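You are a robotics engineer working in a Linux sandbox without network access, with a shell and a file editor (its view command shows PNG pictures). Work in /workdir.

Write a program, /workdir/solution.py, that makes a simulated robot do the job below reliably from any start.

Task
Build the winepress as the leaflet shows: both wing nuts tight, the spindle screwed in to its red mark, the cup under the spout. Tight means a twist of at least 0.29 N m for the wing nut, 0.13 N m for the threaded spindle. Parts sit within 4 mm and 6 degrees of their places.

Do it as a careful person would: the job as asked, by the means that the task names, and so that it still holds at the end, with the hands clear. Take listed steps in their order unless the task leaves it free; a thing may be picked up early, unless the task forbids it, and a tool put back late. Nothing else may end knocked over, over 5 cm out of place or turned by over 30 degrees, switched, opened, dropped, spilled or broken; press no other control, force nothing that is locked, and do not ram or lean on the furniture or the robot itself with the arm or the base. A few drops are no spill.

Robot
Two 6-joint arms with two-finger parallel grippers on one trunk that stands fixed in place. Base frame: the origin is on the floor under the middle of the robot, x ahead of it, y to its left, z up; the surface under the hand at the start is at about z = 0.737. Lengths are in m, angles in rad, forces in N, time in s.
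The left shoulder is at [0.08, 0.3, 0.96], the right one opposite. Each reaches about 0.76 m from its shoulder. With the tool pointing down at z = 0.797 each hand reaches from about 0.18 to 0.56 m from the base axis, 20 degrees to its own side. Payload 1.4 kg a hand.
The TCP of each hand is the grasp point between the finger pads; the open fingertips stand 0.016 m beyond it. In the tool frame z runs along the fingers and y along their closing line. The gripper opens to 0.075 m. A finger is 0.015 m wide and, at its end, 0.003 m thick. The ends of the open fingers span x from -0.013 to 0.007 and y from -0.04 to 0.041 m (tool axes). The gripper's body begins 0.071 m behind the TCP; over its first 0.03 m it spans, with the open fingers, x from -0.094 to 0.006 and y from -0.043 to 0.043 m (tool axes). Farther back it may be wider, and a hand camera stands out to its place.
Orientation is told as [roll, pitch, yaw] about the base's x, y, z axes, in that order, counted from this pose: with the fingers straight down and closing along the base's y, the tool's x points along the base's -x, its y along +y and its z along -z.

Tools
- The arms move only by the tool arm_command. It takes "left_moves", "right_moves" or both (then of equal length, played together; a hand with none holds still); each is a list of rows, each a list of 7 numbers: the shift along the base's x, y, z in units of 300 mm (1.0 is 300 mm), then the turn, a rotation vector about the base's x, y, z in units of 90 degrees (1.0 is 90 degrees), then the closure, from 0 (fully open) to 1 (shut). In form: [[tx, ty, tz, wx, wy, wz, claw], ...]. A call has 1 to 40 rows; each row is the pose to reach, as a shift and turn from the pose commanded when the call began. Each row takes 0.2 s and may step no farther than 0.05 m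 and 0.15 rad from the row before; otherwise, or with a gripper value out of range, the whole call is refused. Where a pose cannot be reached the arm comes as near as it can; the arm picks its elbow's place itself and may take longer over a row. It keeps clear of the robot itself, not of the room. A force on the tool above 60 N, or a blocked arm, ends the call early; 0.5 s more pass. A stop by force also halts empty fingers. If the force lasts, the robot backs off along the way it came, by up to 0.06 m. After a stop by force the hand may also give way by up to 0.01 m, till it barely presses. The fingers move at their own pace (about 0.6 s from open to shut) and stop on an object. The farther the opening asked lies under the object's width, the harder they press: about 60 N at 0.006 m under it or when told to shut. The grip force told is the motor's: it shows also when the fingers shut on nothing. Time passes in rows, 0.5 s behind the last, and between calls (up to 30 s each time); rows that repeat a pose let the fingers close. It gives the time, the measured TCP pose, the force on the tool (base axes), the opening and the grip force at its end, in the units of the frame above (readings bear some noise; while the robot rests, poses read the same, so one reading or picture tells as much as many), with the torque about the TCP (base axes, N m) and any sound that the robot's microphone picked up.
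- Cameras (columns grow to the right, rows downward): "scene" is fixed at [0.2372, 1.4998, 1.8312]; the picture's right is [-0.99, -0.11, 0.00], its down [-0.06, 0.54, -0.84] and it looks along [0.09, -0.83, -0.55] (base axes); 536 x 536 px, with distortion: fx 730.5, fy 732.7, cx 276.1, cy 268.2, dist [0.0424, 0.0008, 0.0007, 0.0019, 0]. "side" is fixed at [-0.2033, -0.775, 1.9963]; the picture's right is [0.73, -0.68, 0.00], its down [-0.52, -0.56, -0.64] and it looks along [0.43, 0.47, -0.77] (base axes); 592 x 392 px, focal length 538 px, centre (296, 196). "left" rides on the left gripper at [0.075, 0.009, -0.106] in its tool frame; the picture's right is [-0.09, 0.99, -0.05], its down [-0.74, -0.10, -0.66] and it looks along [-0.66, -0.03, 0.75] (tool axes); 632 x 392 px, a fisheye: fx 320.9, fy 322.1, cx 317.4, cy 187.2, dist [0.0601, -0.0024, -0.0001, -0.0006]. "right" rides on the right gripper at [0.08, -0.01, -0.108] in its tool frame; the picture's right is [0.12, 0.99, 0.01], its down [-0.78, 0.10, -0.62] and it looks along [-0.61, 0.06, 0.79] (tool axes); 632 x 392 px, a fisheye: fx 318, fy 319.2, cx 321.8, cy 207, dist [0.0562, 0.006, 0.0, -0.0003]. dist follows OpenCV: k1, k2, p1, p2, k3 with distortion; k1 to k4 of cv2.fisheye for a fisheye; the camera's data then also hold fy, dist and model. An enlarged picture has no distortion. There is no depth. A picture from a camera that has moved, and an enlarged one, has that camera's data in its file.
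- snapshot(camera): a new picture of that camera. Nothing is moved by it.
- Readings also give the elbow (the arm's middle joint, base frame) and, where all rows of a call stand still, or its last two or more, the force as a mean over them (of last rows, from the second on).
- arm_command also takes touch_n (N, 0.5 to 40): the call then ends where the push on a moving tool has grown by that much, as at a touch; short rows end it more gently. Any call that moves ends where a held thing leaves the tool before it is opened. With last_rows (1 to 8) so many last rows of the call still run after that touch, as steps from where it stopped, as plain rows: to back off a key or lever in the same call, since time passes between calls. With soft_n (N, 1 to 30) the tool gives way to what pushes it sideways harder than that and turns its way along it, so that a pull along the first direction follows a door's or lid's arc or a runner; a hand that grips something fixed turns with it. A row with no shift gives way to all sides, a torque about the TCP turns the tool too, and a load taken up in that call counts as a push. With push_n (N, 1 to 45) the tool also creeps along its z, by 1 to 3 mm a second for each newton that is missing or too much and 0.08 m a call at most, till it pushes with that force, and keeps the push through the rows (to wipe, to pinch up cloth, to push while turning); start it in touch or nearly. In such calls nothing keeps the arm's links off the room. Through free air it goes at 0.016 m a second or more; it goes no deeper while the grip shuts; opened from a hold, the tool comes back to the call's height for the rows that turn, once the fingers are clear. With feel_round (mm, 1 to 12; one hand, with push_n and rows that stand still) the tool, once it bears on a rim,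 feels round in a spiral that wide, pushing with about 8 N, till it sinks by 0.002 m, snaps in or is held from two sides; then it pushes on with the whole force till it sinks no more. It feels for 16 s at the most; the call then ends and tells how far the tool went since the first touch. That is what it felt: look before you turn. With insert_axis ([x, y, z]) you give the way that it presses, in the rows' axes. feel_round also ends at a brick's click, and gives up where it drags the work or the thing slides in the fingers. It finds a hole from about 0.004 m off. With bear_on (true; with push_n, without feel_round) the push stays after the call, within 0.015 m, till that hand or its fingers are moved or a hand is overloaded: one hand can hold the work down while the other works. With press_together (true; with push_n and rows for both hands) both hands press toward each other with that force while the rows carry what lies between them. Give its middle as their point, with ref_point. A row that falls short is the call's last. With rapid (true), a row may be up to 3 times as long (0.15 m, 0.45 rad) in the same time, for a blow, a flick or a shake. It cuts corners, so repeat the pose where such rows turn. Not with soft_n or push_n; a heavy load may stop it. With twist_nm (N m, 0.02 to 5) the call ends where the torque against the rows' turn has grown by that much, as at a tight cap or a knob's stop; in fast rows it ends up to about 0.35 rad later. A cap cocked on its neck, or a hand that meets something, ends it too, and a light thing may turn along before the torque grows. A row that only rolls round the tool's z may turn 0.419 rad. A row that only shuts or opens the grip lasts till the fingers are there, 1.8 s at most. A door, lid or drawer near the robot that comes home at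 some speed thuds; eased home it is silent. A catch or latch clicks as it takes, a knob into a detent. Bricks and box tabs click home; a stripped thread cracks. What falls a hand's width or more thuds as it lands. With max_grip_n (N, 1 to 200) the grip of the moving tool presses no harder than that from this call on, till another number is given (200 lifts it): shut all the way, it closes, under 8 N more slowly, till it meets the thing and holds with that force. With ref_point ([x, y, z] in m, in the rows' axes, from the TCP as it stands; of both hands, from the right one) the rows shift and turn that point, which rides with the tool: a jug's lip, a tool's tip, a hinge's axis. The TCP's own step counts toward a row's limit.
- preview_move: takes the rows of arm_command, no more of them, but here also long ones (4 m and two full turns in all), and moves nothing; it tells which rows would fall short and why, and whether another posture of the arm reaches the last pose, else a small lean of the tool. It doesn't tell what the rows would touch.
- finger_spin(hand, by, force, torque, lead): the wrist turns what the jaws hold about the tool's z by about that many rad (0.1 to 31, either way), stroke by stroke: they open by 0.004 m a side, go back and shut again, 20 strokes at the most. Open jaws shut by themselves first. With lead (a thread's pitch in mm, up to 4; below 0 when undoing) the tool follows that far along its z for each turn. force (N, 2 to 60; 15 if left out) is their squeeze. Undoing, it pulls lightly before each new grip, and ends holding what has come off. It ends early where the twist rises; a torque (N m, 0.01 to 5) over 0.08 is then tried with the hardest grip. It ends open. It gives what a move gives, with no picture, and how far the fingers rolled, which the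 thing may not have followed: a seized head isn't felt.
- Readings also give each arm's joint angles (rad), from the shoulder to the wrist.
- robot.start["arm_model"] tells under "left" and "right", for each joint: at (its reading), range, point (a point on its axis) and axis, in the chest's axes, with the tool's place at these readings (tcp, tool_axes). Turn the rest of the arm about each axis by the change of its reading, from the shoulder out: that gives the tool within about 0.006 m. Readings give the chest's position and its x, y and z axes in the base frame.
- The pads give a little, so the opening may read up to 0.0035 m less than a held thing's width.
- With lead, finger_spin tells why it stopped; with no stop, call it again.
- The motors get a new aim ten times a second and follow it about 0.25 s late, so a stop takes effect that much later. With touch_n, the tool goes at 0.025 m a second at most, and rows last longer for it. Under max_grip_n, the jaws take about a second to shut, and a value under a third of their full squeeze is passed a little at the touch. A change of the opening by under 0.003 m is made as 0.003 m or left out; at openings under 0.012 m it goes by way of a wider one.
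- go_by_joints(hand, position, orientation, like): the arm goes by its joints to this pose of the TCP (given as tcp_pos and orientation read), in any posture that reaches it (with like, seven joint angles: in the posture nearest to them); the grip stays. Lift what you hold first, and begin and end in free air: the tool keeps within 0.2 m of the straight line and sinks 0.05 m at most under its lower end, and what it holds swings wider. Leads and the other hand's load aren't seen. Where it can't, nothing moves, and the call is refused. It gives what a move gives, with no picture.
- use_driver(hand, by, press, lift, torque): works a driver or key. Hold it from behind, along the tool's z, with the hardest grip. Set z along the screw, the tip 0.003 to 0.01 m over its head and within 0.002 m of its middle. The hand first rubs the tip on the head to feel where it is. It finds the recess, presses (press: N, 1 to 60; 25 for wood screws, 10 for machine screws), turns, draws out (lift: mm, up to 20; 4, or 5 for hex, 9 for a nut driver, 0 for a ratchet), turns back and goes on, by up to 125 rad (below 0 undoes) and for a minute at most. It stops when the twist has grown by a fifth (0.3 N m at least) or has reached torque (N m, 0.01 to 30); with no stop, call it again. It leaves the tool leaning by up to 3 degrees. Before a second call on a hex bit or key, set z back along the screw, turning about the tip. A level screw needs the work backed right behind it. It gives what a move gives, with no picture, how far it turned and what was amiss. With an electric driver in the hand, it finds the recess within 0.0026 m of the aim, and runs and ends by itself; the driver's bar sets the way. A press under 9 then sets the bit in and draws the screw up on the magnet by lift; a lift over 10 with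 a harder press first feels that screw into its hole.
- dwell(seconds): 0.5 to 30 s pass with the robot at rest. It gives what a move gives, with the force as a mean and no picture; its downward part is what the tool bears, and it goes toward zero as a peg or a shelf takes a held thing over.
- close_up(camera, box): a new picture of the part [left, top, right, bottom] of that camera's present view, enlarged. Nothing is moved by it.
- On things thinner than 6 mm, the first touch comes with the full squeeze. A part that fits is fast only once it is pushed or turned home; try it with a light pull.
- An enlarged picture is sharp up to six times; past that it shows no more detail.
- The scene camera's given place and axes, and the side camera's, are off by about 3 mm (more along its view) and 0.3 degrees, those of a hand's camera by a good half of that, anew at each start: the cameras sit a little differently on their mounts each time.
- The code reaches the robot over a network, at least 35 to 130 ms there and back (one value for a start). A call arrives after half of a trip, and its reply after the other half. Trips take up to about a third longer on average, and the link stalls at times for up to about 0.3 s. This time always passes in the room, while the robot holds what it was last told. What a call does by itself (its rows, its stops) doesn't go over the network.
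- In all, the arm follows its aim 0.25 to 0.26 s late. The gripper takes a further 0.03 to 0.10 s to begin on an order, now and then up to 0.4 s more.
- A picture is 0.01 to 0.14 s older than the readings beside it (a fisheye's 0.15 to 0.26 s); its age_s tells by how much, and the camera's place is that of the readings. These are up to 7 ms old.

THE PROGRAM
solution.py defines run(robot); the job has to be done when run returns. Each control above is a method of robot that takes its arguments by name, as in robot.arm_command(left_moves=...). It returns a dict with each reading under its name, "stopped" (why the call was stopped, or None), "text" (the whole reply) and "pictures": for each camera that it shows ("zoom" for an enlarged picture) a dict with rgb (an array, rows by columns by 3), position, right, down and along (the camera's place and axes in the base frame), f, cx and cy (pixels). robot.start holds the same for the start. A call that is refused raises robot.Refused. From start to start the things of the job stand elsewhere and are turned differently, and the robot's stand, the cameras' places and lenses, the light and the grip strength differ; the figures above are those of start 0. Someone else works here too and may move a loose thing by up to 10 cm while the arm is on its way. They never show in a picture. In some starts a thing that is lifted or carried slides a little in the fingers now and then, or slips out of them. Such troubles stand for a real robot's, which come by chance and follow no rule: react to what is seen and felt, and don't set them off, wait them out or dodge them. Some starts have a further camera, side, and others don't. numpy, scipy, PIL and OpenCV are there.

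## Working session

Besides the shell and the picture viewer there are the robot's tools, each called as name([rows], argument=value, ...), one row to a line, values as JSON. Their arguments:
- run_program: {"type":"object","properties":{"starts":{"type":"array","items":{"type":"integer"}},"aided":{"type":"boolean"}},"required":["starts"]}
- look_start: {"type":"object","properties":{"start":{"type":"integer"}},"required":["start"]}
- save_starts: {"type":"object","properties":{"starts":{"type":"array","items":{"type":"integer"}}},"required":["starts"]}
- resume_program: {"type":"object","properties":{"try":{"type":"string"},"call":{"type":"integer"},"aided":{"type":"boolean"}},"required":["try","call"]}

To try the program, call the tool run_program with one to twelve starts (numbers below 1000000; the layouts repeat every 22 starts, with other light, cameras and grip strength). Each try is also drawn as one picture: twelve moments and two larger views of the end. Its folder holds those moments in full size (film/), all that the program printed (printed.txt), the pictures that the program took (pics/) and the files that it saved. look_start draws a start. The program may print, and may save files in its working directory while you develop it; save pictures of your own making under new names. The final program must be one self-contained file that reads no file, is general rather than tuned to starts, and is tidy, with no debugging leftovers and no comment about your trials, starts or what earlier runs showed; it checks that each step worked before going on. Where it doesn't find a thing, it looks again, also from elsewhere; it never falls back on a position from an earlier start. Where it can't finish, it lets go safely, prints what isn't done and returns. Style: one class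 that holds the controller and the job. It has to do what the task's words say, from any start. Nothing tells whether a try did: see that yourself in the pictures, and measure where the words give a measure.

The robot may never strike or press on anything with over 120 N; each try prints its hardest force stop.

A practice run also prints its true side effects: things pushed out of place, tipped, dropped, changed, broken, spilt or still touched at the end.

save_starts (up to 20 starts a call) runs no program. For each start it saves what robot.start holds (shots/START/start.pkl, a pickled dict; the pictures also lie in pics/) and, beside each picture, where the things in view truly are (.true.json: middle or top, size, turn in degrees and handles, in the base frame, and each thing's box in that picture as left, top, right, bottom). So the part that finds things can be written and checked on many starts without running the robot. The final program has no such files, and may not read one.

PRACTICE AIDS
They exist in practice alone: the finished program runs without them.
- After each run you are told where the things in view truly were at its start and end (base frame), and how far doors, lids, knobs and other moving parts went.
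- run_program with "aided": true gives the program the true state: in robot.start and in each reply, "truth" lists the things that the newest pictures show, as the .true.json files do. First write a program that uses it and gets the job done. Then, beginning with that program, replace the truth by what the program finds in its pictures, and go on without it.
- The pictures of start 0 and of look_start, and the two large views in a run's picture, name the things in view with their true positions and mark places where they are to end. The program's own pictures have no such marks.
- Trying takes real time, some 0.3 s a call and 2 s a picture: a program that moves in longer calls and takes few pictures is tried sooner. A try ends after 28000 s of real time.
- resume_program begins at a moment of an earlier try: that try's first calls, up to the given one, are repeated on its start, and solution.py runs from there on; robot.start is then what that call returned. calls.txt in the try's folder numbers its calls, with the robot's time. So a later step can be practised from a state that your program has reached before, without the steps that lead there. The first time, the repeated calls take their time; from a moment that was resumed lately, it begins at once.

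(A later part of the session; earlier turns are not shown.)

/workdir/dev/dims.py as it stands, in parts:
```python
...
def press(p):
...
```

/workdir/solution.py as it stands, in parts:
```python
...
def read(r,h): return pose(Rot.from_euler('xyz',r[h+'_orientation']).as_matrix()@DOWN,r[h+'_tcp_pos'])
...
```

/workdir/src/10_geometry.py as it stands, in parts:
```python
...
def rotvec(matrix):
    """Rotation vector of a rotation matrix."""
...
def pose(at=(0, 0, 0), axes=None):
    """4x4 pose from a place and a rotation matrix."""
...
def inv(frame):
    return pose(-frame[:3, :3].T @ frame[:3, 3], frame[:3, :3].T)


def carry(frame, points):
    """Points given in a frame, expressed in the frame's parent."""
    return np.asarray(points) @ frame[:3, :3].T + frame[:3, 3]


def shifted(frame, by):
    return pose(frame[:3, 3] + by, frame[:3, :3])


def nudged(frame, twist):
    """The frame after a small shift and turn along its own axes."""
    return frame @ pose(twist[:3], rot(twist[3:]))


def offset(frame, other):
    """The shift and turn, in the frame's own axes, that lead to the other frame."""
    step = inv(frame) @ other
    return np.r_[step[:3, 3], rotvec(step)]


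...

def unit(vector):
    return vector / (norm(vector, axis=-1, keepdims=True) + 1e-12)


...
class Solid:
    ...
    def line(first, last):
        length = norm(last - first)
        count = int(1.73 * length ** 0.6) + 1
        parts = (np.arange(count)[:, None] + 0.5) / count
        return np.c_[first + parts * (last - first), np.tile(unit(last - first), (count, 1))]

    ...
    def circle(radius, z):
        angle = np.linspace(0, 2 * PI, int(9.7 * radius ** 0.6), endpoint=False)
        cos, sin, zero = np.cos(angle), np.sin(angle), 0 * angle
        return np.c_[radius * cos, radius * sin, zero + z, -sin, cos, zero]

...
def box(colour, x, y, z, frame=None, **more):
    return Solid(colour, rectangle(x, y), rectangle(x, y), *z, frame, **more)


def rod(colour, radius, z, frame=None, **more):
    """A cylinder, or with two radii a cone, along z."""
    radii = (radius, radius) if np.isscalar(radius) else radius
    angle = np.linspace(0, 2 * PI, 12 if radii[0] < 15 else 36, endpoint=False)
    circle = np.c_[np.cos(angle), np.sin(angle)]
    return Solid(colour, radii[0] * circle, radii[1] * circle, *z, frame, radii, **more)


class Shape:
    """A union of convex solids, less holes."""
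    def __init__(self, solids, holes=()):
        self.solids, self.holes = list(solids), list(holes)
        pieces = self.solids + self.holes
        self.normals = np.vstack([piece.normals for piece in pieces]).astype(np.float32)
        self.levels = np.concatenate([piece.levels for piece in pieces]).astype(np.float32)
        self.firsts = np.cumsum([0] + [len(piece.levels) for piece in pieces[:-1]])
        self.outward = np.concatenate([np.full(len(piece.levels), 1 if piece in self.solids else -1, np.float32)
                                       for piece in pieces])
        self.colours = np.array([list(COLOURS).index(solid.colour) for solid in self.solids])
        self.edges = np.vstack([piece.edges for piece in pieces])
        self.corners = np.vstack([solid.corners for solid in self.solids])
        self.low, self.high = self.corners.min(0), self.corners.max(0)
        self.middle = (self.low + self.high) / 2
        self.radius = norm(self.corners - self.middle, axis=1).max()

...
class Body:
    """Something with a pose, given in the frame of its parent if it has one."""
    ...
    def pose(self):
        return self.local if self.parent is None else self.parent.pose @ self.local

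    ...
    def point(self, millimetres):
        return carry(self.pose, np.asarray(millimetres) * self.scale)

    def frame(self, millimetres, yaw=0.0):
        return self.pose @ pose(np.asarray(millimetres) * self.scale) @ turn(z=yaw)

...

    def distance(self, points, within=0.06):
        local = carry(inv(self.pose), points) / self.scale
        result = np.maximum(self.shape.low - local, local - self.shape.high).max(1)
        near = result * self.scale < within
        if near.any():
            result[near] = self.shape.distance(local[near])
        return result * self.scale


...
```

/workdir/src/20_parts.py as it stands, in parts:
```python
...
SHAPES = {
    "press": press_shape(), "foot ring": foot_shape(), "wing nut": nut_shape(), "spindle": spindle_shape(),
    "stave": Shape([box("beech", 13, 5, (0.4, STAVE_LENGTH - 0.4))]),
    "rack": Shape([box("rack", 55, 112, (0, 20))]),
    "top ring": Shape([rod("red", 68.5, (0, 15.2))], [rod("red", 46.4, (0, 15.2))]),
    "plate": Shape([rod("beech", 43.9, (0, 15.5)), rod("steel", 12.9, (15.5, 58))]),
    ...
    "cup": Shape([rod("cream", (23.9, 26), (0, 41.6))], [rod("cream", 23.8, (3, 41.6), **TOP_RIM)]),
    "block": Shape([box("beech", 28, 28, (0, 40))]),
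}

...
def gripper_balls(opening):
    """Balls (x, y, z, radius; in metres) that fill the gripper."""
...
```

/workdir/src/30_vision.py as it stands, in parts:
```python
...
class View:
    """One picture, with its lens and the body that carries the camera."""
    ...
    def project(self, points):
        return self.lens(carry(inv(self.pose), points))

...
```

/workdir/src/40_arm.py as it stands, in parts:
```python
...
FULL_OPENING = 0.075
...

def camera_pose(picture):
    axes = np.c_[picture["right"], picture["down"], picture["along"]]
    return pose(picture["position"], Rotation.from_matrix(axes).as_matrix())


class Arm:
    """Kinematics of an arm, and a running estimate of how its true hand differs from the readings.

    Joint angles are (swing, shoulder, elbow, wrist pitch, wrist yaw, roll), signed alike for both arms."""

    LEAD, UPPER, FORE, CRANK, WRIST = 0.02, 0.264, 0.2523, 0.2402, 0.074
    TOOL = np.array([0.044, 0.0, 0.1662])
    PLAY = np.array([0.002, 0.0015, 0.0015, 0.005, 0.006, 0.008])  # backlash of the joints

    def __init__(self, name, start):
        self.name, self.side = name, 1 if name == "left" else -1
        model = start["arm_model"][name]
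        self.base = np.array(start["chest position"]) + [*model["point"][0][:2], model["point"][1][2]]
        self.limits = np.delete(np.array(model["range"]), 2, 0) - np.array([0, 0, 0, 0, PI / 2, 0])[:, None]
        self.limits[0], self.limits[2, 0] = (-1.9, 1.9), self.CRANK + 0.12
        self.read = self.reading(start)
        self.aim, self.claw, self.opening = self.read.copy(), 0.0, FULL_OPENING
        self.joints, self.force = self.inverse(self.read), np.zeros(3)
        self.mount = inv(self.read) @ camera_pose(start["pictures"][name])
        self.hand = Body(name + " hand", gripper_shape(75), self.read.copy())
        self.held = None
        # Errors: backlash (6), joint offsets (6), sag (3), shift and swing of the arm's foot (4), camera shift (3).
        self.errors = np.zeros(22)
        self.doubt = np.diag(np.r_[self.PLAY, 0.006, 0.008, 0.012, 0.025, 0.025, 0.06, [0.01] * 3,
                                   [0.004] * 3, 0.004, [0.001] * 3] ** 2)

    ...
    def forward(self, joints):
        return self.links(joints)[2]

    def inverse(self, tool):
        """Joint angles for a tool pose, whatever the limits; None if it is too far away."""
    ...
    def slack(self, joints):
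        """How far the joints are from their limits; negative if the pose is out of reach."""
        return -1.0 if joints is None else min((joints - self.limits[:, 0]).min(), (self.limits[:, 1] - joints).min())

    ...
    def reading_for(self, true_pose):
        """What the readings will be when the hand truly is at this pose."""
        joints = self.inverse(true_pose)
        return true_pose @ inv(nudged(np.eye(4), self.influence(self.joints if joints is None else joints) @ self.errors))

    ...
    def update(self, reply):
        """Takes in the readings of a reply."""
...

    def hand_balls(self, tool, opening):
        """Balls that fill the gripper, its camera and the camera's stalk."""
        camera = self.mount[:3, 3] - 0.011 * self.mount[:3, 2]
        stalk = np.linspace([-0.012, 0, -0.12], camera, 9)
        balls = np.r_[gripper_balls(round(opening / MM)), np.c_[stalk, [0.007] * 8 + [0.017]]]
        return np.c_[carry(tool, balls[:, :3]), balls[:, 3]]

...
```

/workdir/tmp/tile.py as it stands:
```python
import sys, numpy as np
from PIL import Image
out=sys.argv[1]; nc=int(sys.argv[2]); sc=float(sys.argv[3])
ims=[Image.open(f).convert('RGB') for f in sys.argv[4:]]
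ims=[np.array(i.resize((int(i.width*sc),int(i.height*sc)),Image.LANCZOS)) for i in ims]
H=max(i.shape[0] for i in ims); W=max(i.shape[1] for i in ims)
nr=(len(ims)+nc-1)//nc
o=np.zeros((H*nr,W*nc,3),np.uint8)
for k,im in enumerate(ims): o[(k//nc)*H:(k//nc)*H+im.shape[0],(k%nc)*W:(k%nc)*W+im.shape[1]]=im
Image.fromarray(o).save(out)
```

```bash
cd /workdir && mkdir -p state && cat > src/50_motion.py <<'EOF'
# ---------------------------------------------------------------- the controller and the job

class Failed(Exception):
    """A step did not come out as it should."""


class Builder:
    """Finds the parts, moves the arms and builds the press."""

    REST = np.array([0.0, 0.3, 1.52, 1.48, 0.0, 0.0])  # high above the table, the camera looking down on it

    def __init__(self, robot):
        self.robot = robot
        self.arms = [Arm(name, robot.start) for name in ("left", "right")]
        self.table = Body("table", SHAPES["table"], pose(0.737 * UP))
        self.trunk = Body("trunk", SHAPES["trunk"], pose(robot.start["chest position"]))
        self.things, self.scale = [], MM
        self.bounds = np.array([[-1.0, -0.8], [1.0, 0.8]])  # of the room for the arms, in x and y
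        self.random = np.random.default_rng(0)

    # ------------------------------------------------------------ moving

    def play(self, arm, aims, claws=None, **options):
        """Commands the arm through poses, a row each. Returns the last reply."""
        claws = [arm.claw] * len(aims) if claws is None else claws
        while len(aims):
            turns = [rotvec(aim @ inv(arm.aim)) for aim in aims[:40]]
            count = next((k + 1 for k, vector in enumerate(turns) if norm(vector) > 2.7), len(turns))
            rows = [[*(aim[:3, 3] - arm.aim[:3, 3]) / 0.3, *vector / (PI / 2), claw]
                    for aim, vector, claw in zip(aims[:count], turns, claws)]
            reply = self.robot.arm_command(**{arm.name + "_moves": np.array(rows).tolist()}, **options)
            arm.aim, arm.claw = aims[count - 1], claws[count - 1]
            arm.update(reply)
            if reply["stopped"]:
                arm.aim = arm.read.copy()
                break
            aims, claws = aims[count:], claws[count:]
        return reply

    def slide(self, arm, goal, step=0.012, **options):
        """Moves the hand straight to a pose, by about the given step a row."""
        return self.play(arm, line(arm.aim, arm.aim_for(goal), step) + [arm.aim_for(goal)], **options)

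    def settle(self, arm, goal, within=1.0 * MM, tries=4):
        """Trims the command until the soft arm has really got to the pose."""
        self.slide(arm, goal)
        for _ in range(tries):
            error = offset(arm.hand.pose, goal)
            if norm(error[:3]) + 0.03 * norm(error[3:]) < within:
                break
            arm.trim = np.clip(arm.trim + 0.7 * error, -arm.MOST_TRIM, arm.MOST_TRIM)
            self.slide(arm, goal)

    def open(self, arm, opening):
        self.play(arm, [arm.aim] * 2, [claw_for(opening)] * 2)

    def clearance(self, arm, route, opening, load=None, ignore=()):
        """For each set of joint angles: how near arm, hand and load (points in tool axes) come to anything else."""
        balls = np.array([arm.balls(joints, opening, load) for joints in route])
        points, radii = balls[..., :3].reshape(-1, 3), balls[..., 3].ravel()
        gaps = np.minimum(points[:, :2] - self.bounds[0], self.bounds[1] - points[:, :2]).min(1)
        for body in self.things + [self.table, self.trunk]:
            if body is not arm.held and body not in ignore:
                gaps = np.minimum(gaps, body.distance(points, radii + 0.03))
        other = self.arms[arm is self.arms[0]]
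        for ball in other.balls(other.joints, other.opening):
            if ball[3] > 0.01:
                gaps = np.minimum(gaps, norm(points - ball[:3], axis=1) - ball[3] - 0.04)
        return np.minimum((gaps - radii).reshape(len(route), -1).min(1), 0.03)

    def route(self, arm, goal):
        """Joint angles, a row apart, that lead clear of everything to the goal's."""
        ends = np.array([arm.joints, goal])
        load = None if arm.held is None else arm.held.skin(arm.held.local)
        room = self.clearance(arm, ends, arm.opening, load) - 0.003
        above = np.c_[ends[:, 0], np.tile(self.REST[1:4], (2, 1)), ends[:, 4:]]
        for attempt in range(120):
            wild = min(1.0, attempt / 25)
            vias = ends + (above - ends) * self.random.uniform(0, wild, (2, 1))
            vias[:, 1] -= self.random.uniform(0, 0.8 * wild, 2)
            vias += self.random.normal(0, 0.003 * attempt, (2, 6))
            route = arm.paced([ends[0], *np.clip(vias, *arm.limits.T), ends[1]])
            places = np.array([arm.forward(joints)[:3, 3] for joints in route])
            needed = np.min([room[end] + 0.15 * norm(places - places[end], axis=1) for end in (0, -1)], 0)
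            if np.all(self.clearance(arm, route, arm.opening, load) >= np.minimum(needed, 0.025)):
                return route
        raise Failed(f"no free way for the {arm.name} arm")

    def travel(self, arm, goal):
        """Takes the arm through free air to a pose, or to a set of joint angles."""
        joints = goal if goal.ndim == 1 else arm.inverse(arm.reading_for(goal))
        if arm.slack(joints) < -0.1:
            raise Failed(f"a pose is out of the {arm.name} arm's reach")
        route = self.route(arm, np.clip(joints, *arm.limits.T))
        arm.trim = np.zeros(6)
        if self.play(arm, line(arm.aim, arm.forward(route[1]), 0.04)
                     + [arm.forward(joints) for joints in route[2:] + route[-1:]])["stopped"]:
            raise Failed(f"the {arm.name} arm was stopped on its way")

    def rest(self, arm, swing=0.3):
        """Lifts the arm out of the way, swung outward by the given angle."""
        joints = self.REST + [arm.side * swing, 0, 0, 0, 0, 0]
        if norm(joints - arm.joints) > 0.1:
            self.travel(arm, joints)
EOF
python3 - <<'EOF'
import re
p='/workdir/src/10_geometry.py'; s=open(p).read()
s=s.replace('''def unit(vector):''','''def line(first, last, step):
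    """Poses from just after the first up to the last, at most a step (m) or three times as many radians apart."""
    twist = offset(first, last)
    count = int(max(norm(twist[:3]) / step, norm(twist[3:]) / min(0.13, 8 * step))) + 1
    return [nudged(first, twist * (k + 1) / count) for k in range(count)]


def unit(vector):''').replace("at most a step (m) or three times as many radians apart","at most a step (m) or a matching turn apart")
s=s.replace('''    def distance(self, points, within=0.06):
''','''    def skin(self, frame):
        """Points all over the body, if it stood at the frame."""
        return carry(frame, self.shape.skin * self.scale)

    def distance(self, points, within=0.06):
        """How far points are from the body; beyond the given distance only from the box around it."""
''')
s=s.replace('''        self.low, self.high = self.corners''','''        skin = np.vstack([np.linspace(*np.split(solid.corners, 2), 7).reshape(-1, 3) for solid in self.solids]
                         + [solid.edges[:, :3] for solid in self.solids])
        self.skin = skin[np.unique(np.round(skin / 12), axis=0, return_index=True)[1]]
        self.low, self.high = self.corners''')
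open(p,'w').write(s)
p='/workdir/src/20_parts.py'; s=open(p).read()
s=s.replace('''    "block": Shape([box("beech", 28, 28, (0, 40))]),
''','''    "block": Shape([box("rack", 28, 28, (0, 40))]),
    "table": Shape([box("green", (200, 1000), 900, (-30, 0))]),
    "trunk": Shape([box("dark", (-200, 110), 420, (-900, -70)), rod("dark", 50, (-70, 900))]),
''')
open(p,'w').write(s)
p='/workdir/src/40_arm.py'; s=open(p).read()
s=s[:s.index('    def hand_balls')]+'''    def aim_for(self, true_pose):
        """The command that takes the hand to this pose."""
        return nudged(self.reading_for(true_pose), self.trim)

    def paced(self, corners):
        """Joint angles along straight lines through the corners, a row apart, starting and ending gently."""
        fine = np.vstack([np.linspace(first, last, 6) for first, last in zip(corners, corners[1:])])
        tools = [self.forward(joints) for joints in fine]
        steps = np.array([offset(first, last) for first, last in zip(tools, tools[1:])])
        rows = np.r_[0, np.cumsum(np.maximum(norm(steps[:, :3], axis=1) / 0.036, norm(steps[:, 3:], axis=1) / 0.125))]
        marks = np.r_[0, np.cumsum([0.5] + [1] * int(rows[-1]) + [0.5])]
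        return list(np.array([np.interp(marks / marks[-1] * rows[-1], rows, column) for column in fine.T]).T)

    def balls(self, joints, opening, load=None):
        """Balls (x, y, z, radius) that fill the arm from the elbow on, the gripper, its camera and its load."""
        (_, elbow, pitch, centre), wrist, tool = self.links(joints)
        stalk = np.linspace([-0.012, 0, -0.12], self.mount[:3, 3] - 0.011 * self.mount[:3, 2], 9)
        hand = np.r_[gripper_balls(round(opening / MM)), np.c_[stalk, [0.007] * 8 + [0.017]]]
        if load is not None:
            hand = np.r_[hand, np.c_[load, np.zeros(len(load))]]
        links = np.r_[np.linspace(elbow, pitch, 6), [centre - 0.06 * wrist[:, 0], (pitch + centre) / 2 - 0.04 * wrist[:, 0]]]
        return np.r_[np.c_[carry(tool, hand[:, :3]), hand[:, 3]], np.c_[links, [0.055, 0.055] + [0.042] * 6]]
'''
s=s.replace('''def camera_pose''','''def claw_for(opening):
    return float(np.clip(1 - opening / FULL_OPENING, 0, 1))


def camera_pose''')
s=s.replace("# backlash of the joints\n","# backlash of the joints\n    MOST_TRIM = np.array([0.012] * 3 + [0.06] * 3)\n")
s=s.replace("        self.held = None\n","        self.held, self.trim = None, np.zeros(6)\n")
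open(p,'w').write(s)
EOF
cat > dev/lib.py <<'EOF'
import glob as _g, pickle, json, time, sys, os
def source():
    out=''
    for f in sorted(_g.glob('/workdir/src/[0-9]*.py')):
        t=open(f).read().rstrip('\n')+'\n'
        out+=('' if not out else '\n' if t.startswith('    ') else '\n\n')+t
    return out
_p=f'/workdir/tmp/all_{os.getpid()%8}.py'; open(_p,'w').write(source()); exec(compile(source(),_p,'exec'))
exec(compile(open('/workdir/dev/aids.py').read(),'/workdir/dev/aids.py','exec'))
EOF
cat > dev/aids.py <<'EOF'
import pickle, json, time, sys, os, glob as _g
from PIL import Image
np.set_printoptions(precision=2,suppress=True,linewidth=170)
def draw(view,outlines,sc=1):
    im=cv2.resize(view.picture['rgb'],None,fx=sc,fy=sc,interpolation=cv2.INTER_CUBIC)
    for o in outlines:
        if o.view is not view or not len(o): continue
        uv=(view.project(o.body.point(o.local))+0.5)*sc-0.5
        for k,u in enumerate(uv):
            c=(255,255,0) if o.match is None else ((0,255,255) if o.match[k]>0.4 else (255,0,255))
            if np.abs(u).max()<9000: cv2.circle(im,(int(u[0]*16),int(u[1]*16)),6,c,-1,cv2.LINE_AA,4)
    return im
def tile(ims,nc,f='/workdir/tmp/m1.png'):
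    H=max(i.shape[0] for i in ims); W=max(i.shape[1] for i in ims); nr=(len(ims)+nc-1)//nc
    o=np.zeros((H*nr,W*nc,3),np.uint8)
    for k,im in enumerate(ims): o[(k//nc)*H:(k//nc)*H+im.shape[0],(k%nc)*W:(k%nc)*W+im.shape[1]]=im
    Image.fromarray(o).save(f)
def truth(i):
    seen={}
    for f in _g.glob(f'/workdir/shots/{i}/pics/*.true.json'):
        for t in json.load(open(f))['things']: seen[(t['name'],tuple(t['centre']))]=t
    return list(seen.values())
def tw(t): return np.r_[t[:3]/MM,t[3:]/DEG].round(1)
EOF
cat > dev/build.py <<'EOF'
"""build.py [experiment.py] [NAME=VALUE ...] -> /workdir/solution.py"""
import sys
exec(open('/workdir/dev/lib.py').read().split('_p=')[0])
text=source()
for a in sys.argv[1:]:
    if a==sys.argv[1]: text+='\n'+open('/workdir/dev/aids.py').read()
    text+='\n'+(a if '=' in a else open(a).read())+'\n'
compile(text,'solution.py','exec'); open('/workdir/solution.py','w').write(text); print(len(text.splitlines()),'lines')
EOF
cat > dev/x_survey.py <<'EOF'
def run(robot):
    b=Builder(robot); log={'start':robot.start,'shots':[]}
    for arm in b.arms:
        b.slide(arm,shifted(arm.hand.pose,0.07*UP),0.03); b.rest(arm,0.7)
    for arm in b.arms:
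        for sw in (0.7,-0.85,-0.1):
            b.rest(arm,sw)
            log['shots'].append((arm.name,arm.read.copy(),robot.snapshot(camera=arm.name)['pictures'][arm.name]))
    pickle.dump(log,open('survey.pkl','wb'))
EOF
python3 dev/build.py dev/x_survey.py
```

```text
908 lines
```

run_program(starts=[0])

```text
start 0: the program ran to its end; ended at 20 s after 14 calls; force stops 0; side effects: none; picture: runs/007_start0/film.png
truly, at the start (base frame, m): slotted foot ring middle [0.61, -0.369, 0.746], turned -87.0 degrees; beech stave middle [0.31, 0.303, 0.78], turned -175.0 degrees; beech stave middle [0.314, 0.259, 0.78], turned -175.0 degrees; beech stave middle [0.318, 0.215, 0.78], turned -175.0 degrees; beech stave middle [0.321, 0.171, 0.78], turned -175.0 degrees; beech stave middle [0.325, 0.127, 0.78], turned -175.0 degrees; beech stave middle [0.368, 0.308, 0.78], turned -175.0 degrees; beech stave middle [0.372, 0.264, 0.78], turned -175.0 degrees; beech stave middle [0.376, 0.22, 0.78], turned -174.0 degrees; beech stave middle [0.38, 0.176, 0.78], turned -178.0 degrees; beech stave middle [0.384, 0.133, 0.78], turned -175.0 degrees; grooved top ring middle [0.509, 0.173, 0.745], turned 171.0 degrees; pressing plate middle [0.529, 0.411, 0.767], turned 93.0 degrees; cross beam middle [0.527, -0.538, 0.749], turned -176.0 degrees; juice cup middle [0.664, -0.101, 0.758], turned 17.0 degrees; wing nut middle [0.374, -0.397, 0.744], turned -101.0 degrees
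truly, at the end (base frame, m): slotted foot ring middle [0.61, -0.369, 0.746], turned -87.0 degrees; beech stave middle [0.31, 0.303, 0.78], turned -175.0 degrees; beech stave middle [0.314, 0.259, 0.78], turned -175.0 degrees; beech stave middle [0.318, 0.215, 0.78], turned -175.0 degrees; beech stave middle [0.321, 0.171, 0.78], turned -175.0 degrees; beech stave middle [0.325, 0.127, 0.78], turned -175.0 degrees; beech stave middle [0.368, 0.308, 0.78], turned -175.0 degrees; beech stave middle [0.372, 0.264, 0.78], turned -175.0 degrees; beech stave middle [0.376, 0.22, 0.78], turned -174.0 degrees; beech stave middle [0.38, 0.176, 0.78], turned -178.0 degrees; beech stave middle [0.384, 0.133, 0.78], turned -175.0 degrees; grooved top ring middle [0.509, 0.173, 0.745], turned 171.0 degrees; pressing plate middle [0.529, 0.411, 0.767], turned 93.0 degrees; cross beam middle [0.527, -0.538, 0.749], turned -176.0 degrees; juice cup middle [0.664, -0.101, 0.758], turned 17.0 degrees; wing nut middle [0.374, -0.397, 0.744], turned -101.0 degrees
```

```bash
cd /workdir && ls runs/007_start0/pics && python3 tmp/tile.py tmp/m1.png 3 0.8 $(ls runs/007_start0/pics/*.png | grep -v 000_)
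```

```text
000_left.json
000_left.png
000_right.json
000_right.png
000_scene.json
000_scene.png
000_side.json
000_side.png
006_left.json
006_left.png
009_left.json
009_left.png
011_left.json
011_left.png
012_right.json
012_right.png
015_right.json
015_right.png
017_right.json
017_right.png
```

View /workdir/tmp/m1.png

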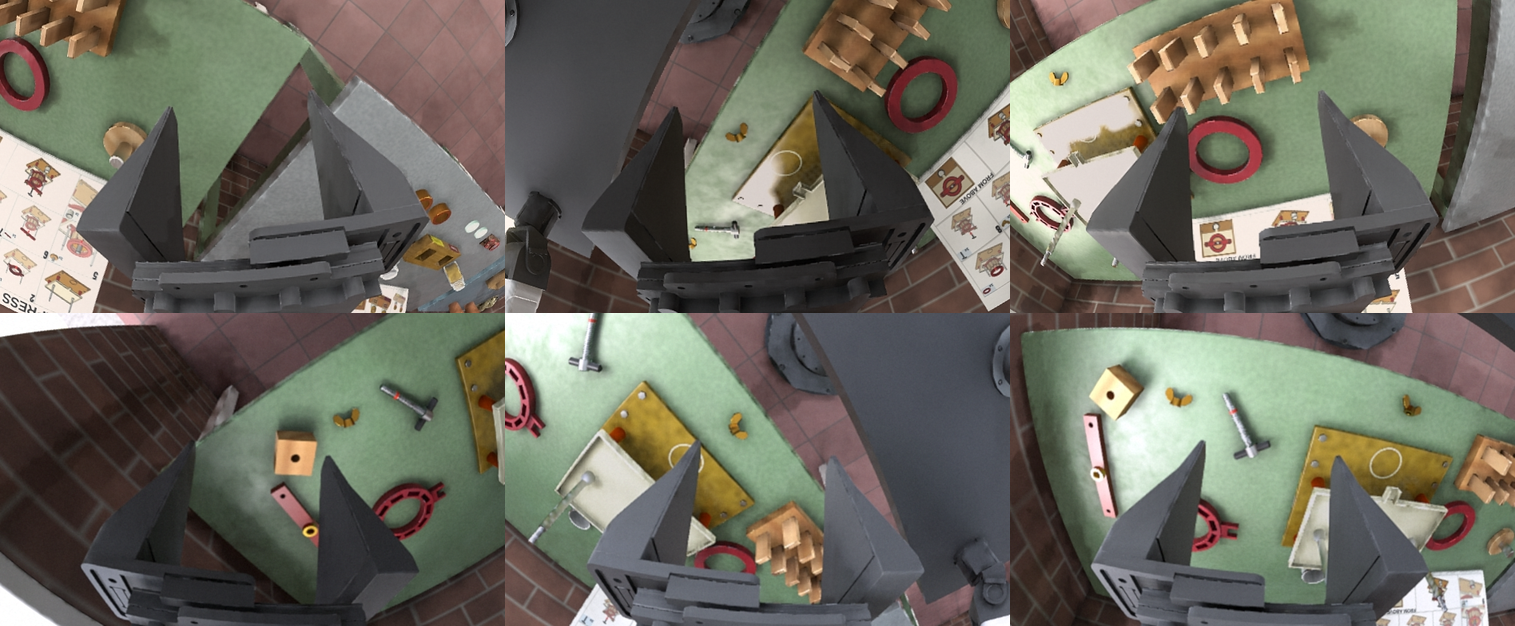

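```bash
cd /workdir && python3 -c "
exec(open('dev/lib.py').read())
s=pickle.load(open('shots/4/start.pkl','rb'))
a=Arm('right',s)
for sh in (0.1,0.3,0.5,0.7,0.85):
  for t in (-10,0,10,20,30):
    q=np.array([0,sh,PI-t*DEG-1.5-sh,1.5,0,0]); T=a.forward(q)
    if a.slack(q)>0: print(sh,t,q[2].round(2),T[:3,3].round(3),(T@a.mount)[:3,3].round(3))
"
cat > dev/x_survey.py <<'EOF'
def run(robot):
    b=Builder(robot); log={'start':robot.start,'shots':[],'fixed':[]}
    for arm in b.arms:
        arm.claw=0.95; b.slide(arm,shifted(arm.hand.pose,0.07*UP),0.03); b.rest(arm,0.4)
    for arm in b.arms:
        for q in ((0.4,0.3,1.52),(-0.2,0.3,1.52),(-0.8,0.3,1.52),(-0.5,0.65,0.75),(0.1,0.65,0.75)):
            b.travel(arm,np.array([arm.side*q[0],q[1],q[2],1.48,0,0]))
            log['shots'].append((arm.name,arm.read.copy(),robot.snapshot(camera=arm.name)['pictures'][arm.name]))
        b.travel(arm,np.array([arm.side*0.3,-0.3,1.9,1.48,0,0]))
    for cam in ('scene','side'):
        if cam in robot.start['pictures']:
            p=robot.start['pictures'][cam]; v=View(p,Body('c',None,camera_pose(p)),np.eye(4))
            uv=v.project(np.array([(x,y,0.78) for x in (0.28,0.85) for y in (-0.6,0.5)]))
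            box=np.r_[np.maximum(uv.min(0),0),np.minimum(uv.max(0),v.size)]
            log['fixed'].append(robot.close_up(camera=cam,box=box.tolist())['pictures']['zoom'])
    pickle.dump(log,open('survey.pkl','wb'))
EOF
python3 dev/build.py dev/x_survey.py
```

```text
0.1 -10 1.72 [ 0.27 -0.3   0.99] [ 0.21 -0.31  1.12]
0.1 0 1.54 [ 0.31 -0.3   1.02] [ 0.23 -0.31  1.14]
0.1 10 1.37 [ 0.34 -0.3   1.06] [ 0.24 -0.31  1.16]
0.1 20 1.19 [ 0.37 -0.3   1.11] [ 0.25 -0.31  1.18]
0.1 30 1.02 [ 0.38 -0.3   1.15] [ 0.25 -0.31  1.21]
0.3 -10 1.52 [ 0.33 -0.3   0.98] [ 0.26 -0.31  1.11]
0.3 0 1.34 [ 0.36 -0.3   1.01] [ 0.28 -0.31  1.12]
0.3 10 1.17 [ 0.39 -0.3   1.05] [ 0.29 -0.31  1.15]
0.3 20 0.99 [ 0.42 -0.3   1.1 ] [ 0.3  -0.31  1.17]
0.3 30 0.82 [ 0.43 -0.3   1.14] [ 0.3  -0.31  1.2 ]
0.5 -10 1.32 [ 0.37 -0.3   0.96] [ 0.31 -0.31  1.09]
0.5 0 1.14 [ 0.41 -0.3   0.99] [ 0.33 -0.31  1.1 ]
0.5 10 0.97 [ 0.44 -0.3   1.03] [ 0.34 -0.31  1.13]
0.5 20 0.79 [ 0.47 -0.3   1.08] [ 0.35 -0.31  1.15]
0.5 30 0.62 [ 0.48 -0.3   1.12] [ 0.35 -0.31  1.18]
0.7 -10 1.12 [ 0.42 -0.3   0.93] [ 0.35 -0.31  1.06]
0.7 0 0.94 [ 0.46 -0.3   0.96] [ 0.37 -0.31  1.07]
0.7 10 0.77 [ 0.49 -0.3   1.  ] [ 0.38 -0.31  1.1 ]
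0.7 20 0.59 [ 0.51 -0.3   1.05] [ 0.39 -0.31  1.12]
0.7 30 0.42 [ 0.53 -0.3   1.09] [ 0.4  -0.31  1.15]
0.85 -10 0.97 [ 0.45 -0.3   0.9 ] [ 0.38 -0.31  1.03]
0.85 0 0.79 [ 0.48 -0.3   0.94] [ 0.4  -0.31  1.05]
0.85 10 0.62 [ 0.51 -0.3   0.97] [ 0.41 -0.31  1.07]
0.85 20 0.44 [ 0.54 -0.3   1.02] [ 0.42 -0.31  1.09]
915 lines
```

run_program(starts=[0,3])

```text
start 0: the program ran to its end; ended at 32 s after 28 calls; force stops 0; side effects: none; picture: runs/008_start0/film.png
truly, at the start (base frame, m): slotted foot ring middle [0.61, -0.369, 0.746], turned -87.0 degrees; beech stave middle [0.31, 0.303, 0.78], turned -175.0 degrees; beech stave middle [0.314, 0.259, 0.78], turned -175.0 degrees; beech stave middle [0.318, 0.215, 0.78], turned -175.0 degrees; beech stave middle [0.321, 0.171, 0.78], turned -175.0 degrees; beech stave middle [0.325, 0.127, 0.78], turned -175.0 degrees; beech stave middle [0.368, 0.308, 0.78], turned -175.0 degrees; beech stave middle [0.372, 0.264, 0.78], turned -175.0 degrees; beech stave middle [0.376, 0.22, 0.78], turned -174.0 degrees; beech stave middle [0.38, 0.176, 0.78], turned -178.0 degrees; beech stave middle [0.384, 0.133, 0.78], turned -175.0 degrees; grooved top ring middle [0.509, 0.173, 0.745], turned 171.0 degrees; pressing plate middle [0.529, 0.411, 0.767], turned 93.0 degrees; cross beam middle [0.527, -0.538, 0.749], turned -176.0 degrees; juice cup middle [0.664, -0.101, 0.758], turned 17.0 degrees; wing nut middle [0.374, -0.397, 0.744], turned -101.0 degrees
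truly, at the end (base frame, m): slotted foot ring middle [0.61, -0.369, 0.746], turned -87.0 degrees; beech stave middle [0.31, 0.303, 0.78], turned -175.0 degrees; beech stave middle [0.314, 0.259, 0.78], turned -175.0 degrees; beech stave middle [0.318, 0.215, 0.78], turned -175.0 degrees; beech stave middle [0.321, 0.171, 0.78], turned -175.0 degrees; beech stave middle [0.325, 0.127, 0.78], turned -175.0 degrees; beech stave middle [0.368, 0.308, 0.78], turned -175.0 degrees; beech stave middle [0.372, 0.264, 0.78], turned -175.0 degrees; beech stave middle [0.376, 0.22, 0.78], turned -174.0 degrees; beech stave middle [0.38, 0.176, 0.78], turned -178.0 degrees; beech stave middle [0.384, 0.133, 0.78], turned -175.0 degrees; grooved top ring middle [0.509, 0.173, 0.745], turned 171.0 degrees; pressing plate middle [0.529, 0.411, 0.767], turned 93.0 degrees; cross beam middle [0.527, -0.538, 0.749], turned -176.0 degrees; juice cup middle [0.664, -0.101, 0.758], turned 17.0 degrees; wing nut middle [0.374, -0.397, 0.744], turned -101.0 degrees

start 3: the program ran to its end; ended at 33 s after 28 calls; force stops 0; side effects: none; picture: runs/008_start3/film.png
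truly, at the start (base frame, m): slotted foot ring middle [0.616, 0.14, 0.752], turned 35.0 degrees; beech stave middle [0.42, 0.254, 0.787], turned 175.0 degrees; beech stave middle [0.417, 0.209, 0.787], turned 175.0 degrees; beech stave middle [0.413, 0.163, 0.787], turned 175.0 degrees; beech stave middle [0.409, 0.117, 0.787], turned 175.0 degrees; beech stave middle [0.406, 0.072, 0.787], turned 175.0 degrees; beech stave middle [0.481, 0.249, 0.787], turned 175.0 degrees; beech stave middle [0.477, 0.204, 0.787], turned 175.0 degrees; beech stave middle [0.474, 0.158, 0.787], turned 175.0 degrees; beech stave middle [0.47, 0.113, 0.787], turned 175.0 degrees; beech stave middle [0.466, 0.067, 0.787], turned 175.0 degrees; grooved top ring middle [0.755, -0.305, 0.751], turned 64.0 degrees; pressing plate middle [0.546, 0.353, 0.774], turned 78.0 degrees; cross beam middle [0.508, -0.377, 0.755], turned 94.0 degrees; juice cup middle [0.582, -0.275, 0.765], turned -69.0 degrees; wing nut middle [0.384, -0.554, 0.751], turned -117.0 degrees
truly, at the end (base frame, m): slotted foot ring middle [0.616, 0.14, 0.752], turned 35.0 degrees; beech stave middle [0.42, 0.254, 0.787], turned 175.0 degrees; beech stave middle [0.417, 0.209, 0.787], turned 175.0 degrees; beech stave middle [0.413, 0.163, 0.787], turned 175.0 degrees; beech stave middle [0.409, 0.117, 0.787], turned 175.0 degrees; beech stave middle [0.406, 0.072, 0.787], turned 175.0 degrees; beech stave middle [0.481, 0.249, 0.787], turned 175.0 degrees; beech stave middle [0.477, 0.204, 0.787], turned 175.0 degrees; beech stave middle [0.474, 0.158, 0.787], turned 175.0 degrees; beech stave middle [0.47, 0.113, 0.787], turned 175.0 degrees; beech stave middle [0.466, 0.067, 0.787], turned 175.0 degrees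; grooved top ring middle [0.755, -0.305, 0.751], turned 64.0 degrees; pressing plate middle [0.546, 0.353, 0.774], turned 78.0 degrees; cross beam middle [0.508, -0.377, 0.755], turned 94.0 degrees; juice cup middle [0.582, -0.275, 0.765], turned -69.0 degrees; wing nut middle [0.384, -0.554, 0.751], turned -117.0 degrees
```

```bash
cd /workdir && ls -la --time-style=full-iso runs/*start0/survey.pkl runs/*start3/survey.pkl && python3 tmp/tile.py tmp/m1.png 4 0.6 $(ls runs/009_start3/pics/*.png | grep -v 000_)
```

```text
-rw-r--r-- 1 agent agent  7513086 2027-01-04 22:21:01.252519552 +0000 runs/007_start0/survey.pkl
-rw-r--r-- 1 agent agent 12047338 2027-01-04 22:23:55.640526907 +0000 runs/008_start0/survey.pkl
-rw-r--r-- 1 agent agent 12047335 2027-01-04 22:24:05.420527320 +0000 runs/008_start3/survey.pklls: cannot access 'runs/009_start3/pics/*.png': No such file or directory
Traceback (most recent call last):
  File "/workdir/tmp/tile.py", line 6, in <module>
    H=max(i.shape[0] for i in ims); W=max(i.shape[1] for i in ims)
ValueError: max() iterable argument is empty
```

```bash
cd /workdir && python3 tmp/tile.py tmp/m1.png 4 0.6 $(ls runs/008_start3/pics/*.png | grep -v 000_)
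```

```text
(no output)
```

View /workdir/tmp/m1.png

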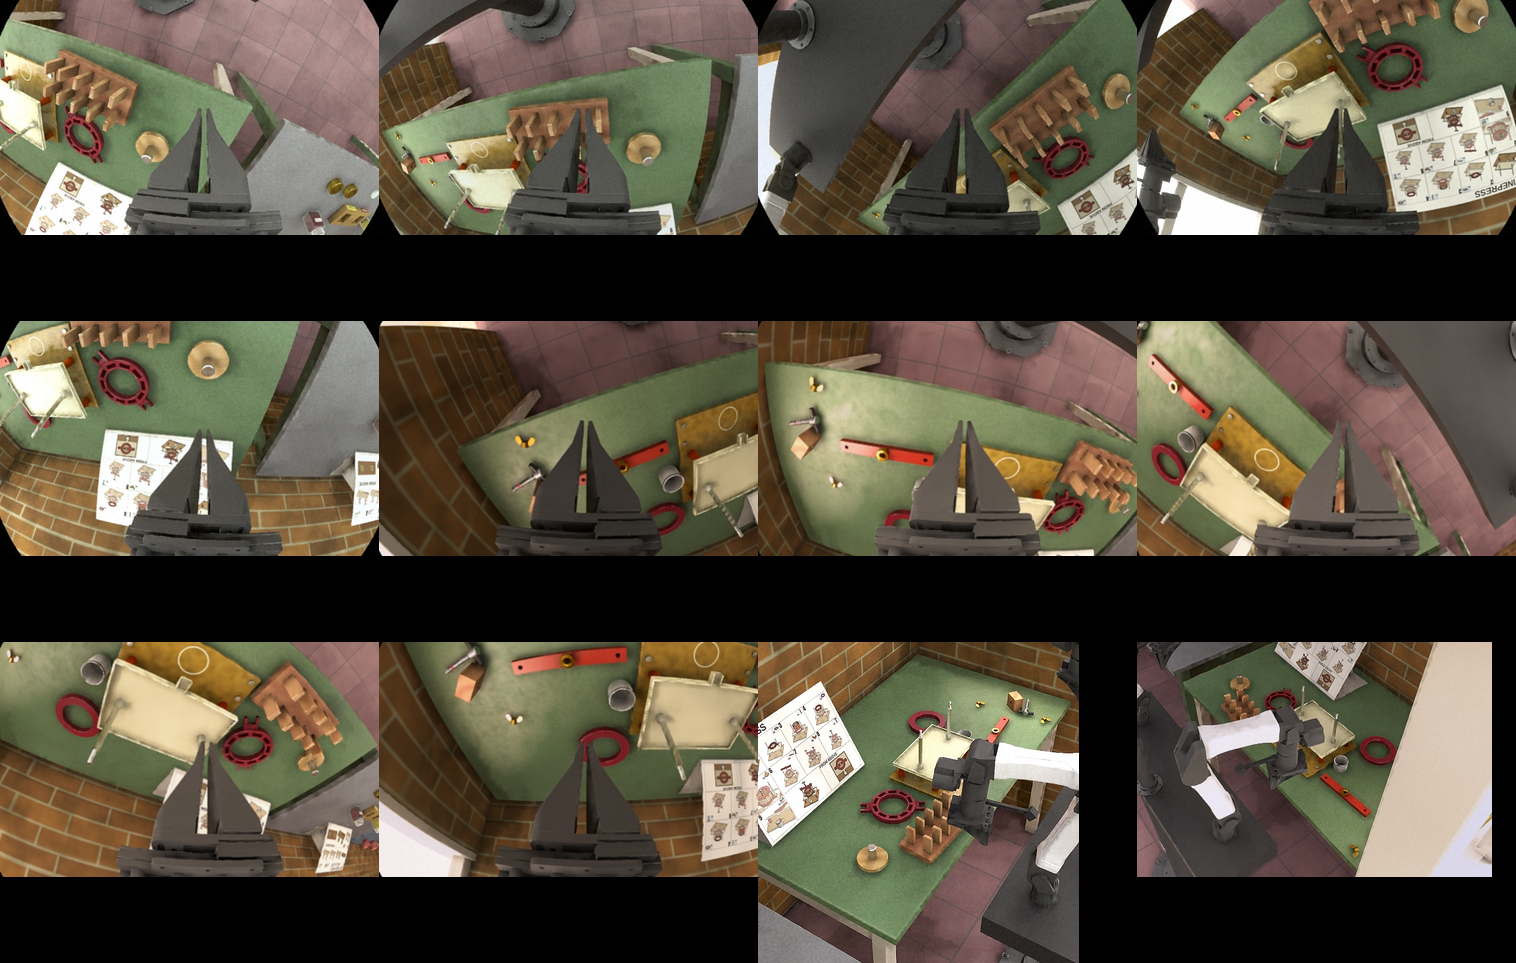

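```bash
cd /workdir && sed -i 's/REST = np.array(\[0.0, 0.3, 1.52, 1.48/REST = np.array([0.0, 0.0, 1.66, 1.48/' src/50_motion.py && sed -i 's/((0.4,0.3,1.52),(-0.2,0.3,1.52),(-0.8,0.3,1.52),(-0.5,0.65,0.75),(0.1,0.65,0.75))/((0.4,0,1.66),(-0.15,0,1.66),(-0.75,0.1,1.45),(-0.5,0.65,0.7),(0.15,0.65,0.75))/; s/b.travel(arm,np.array(\[arm.side\*0.3,-0.3,1.9,1.48,0,0\]))/b.rest(arm)/' dev/x_survey.py && python3 dev/build.py dev/x_survey.py
```

```text
915 lines
```

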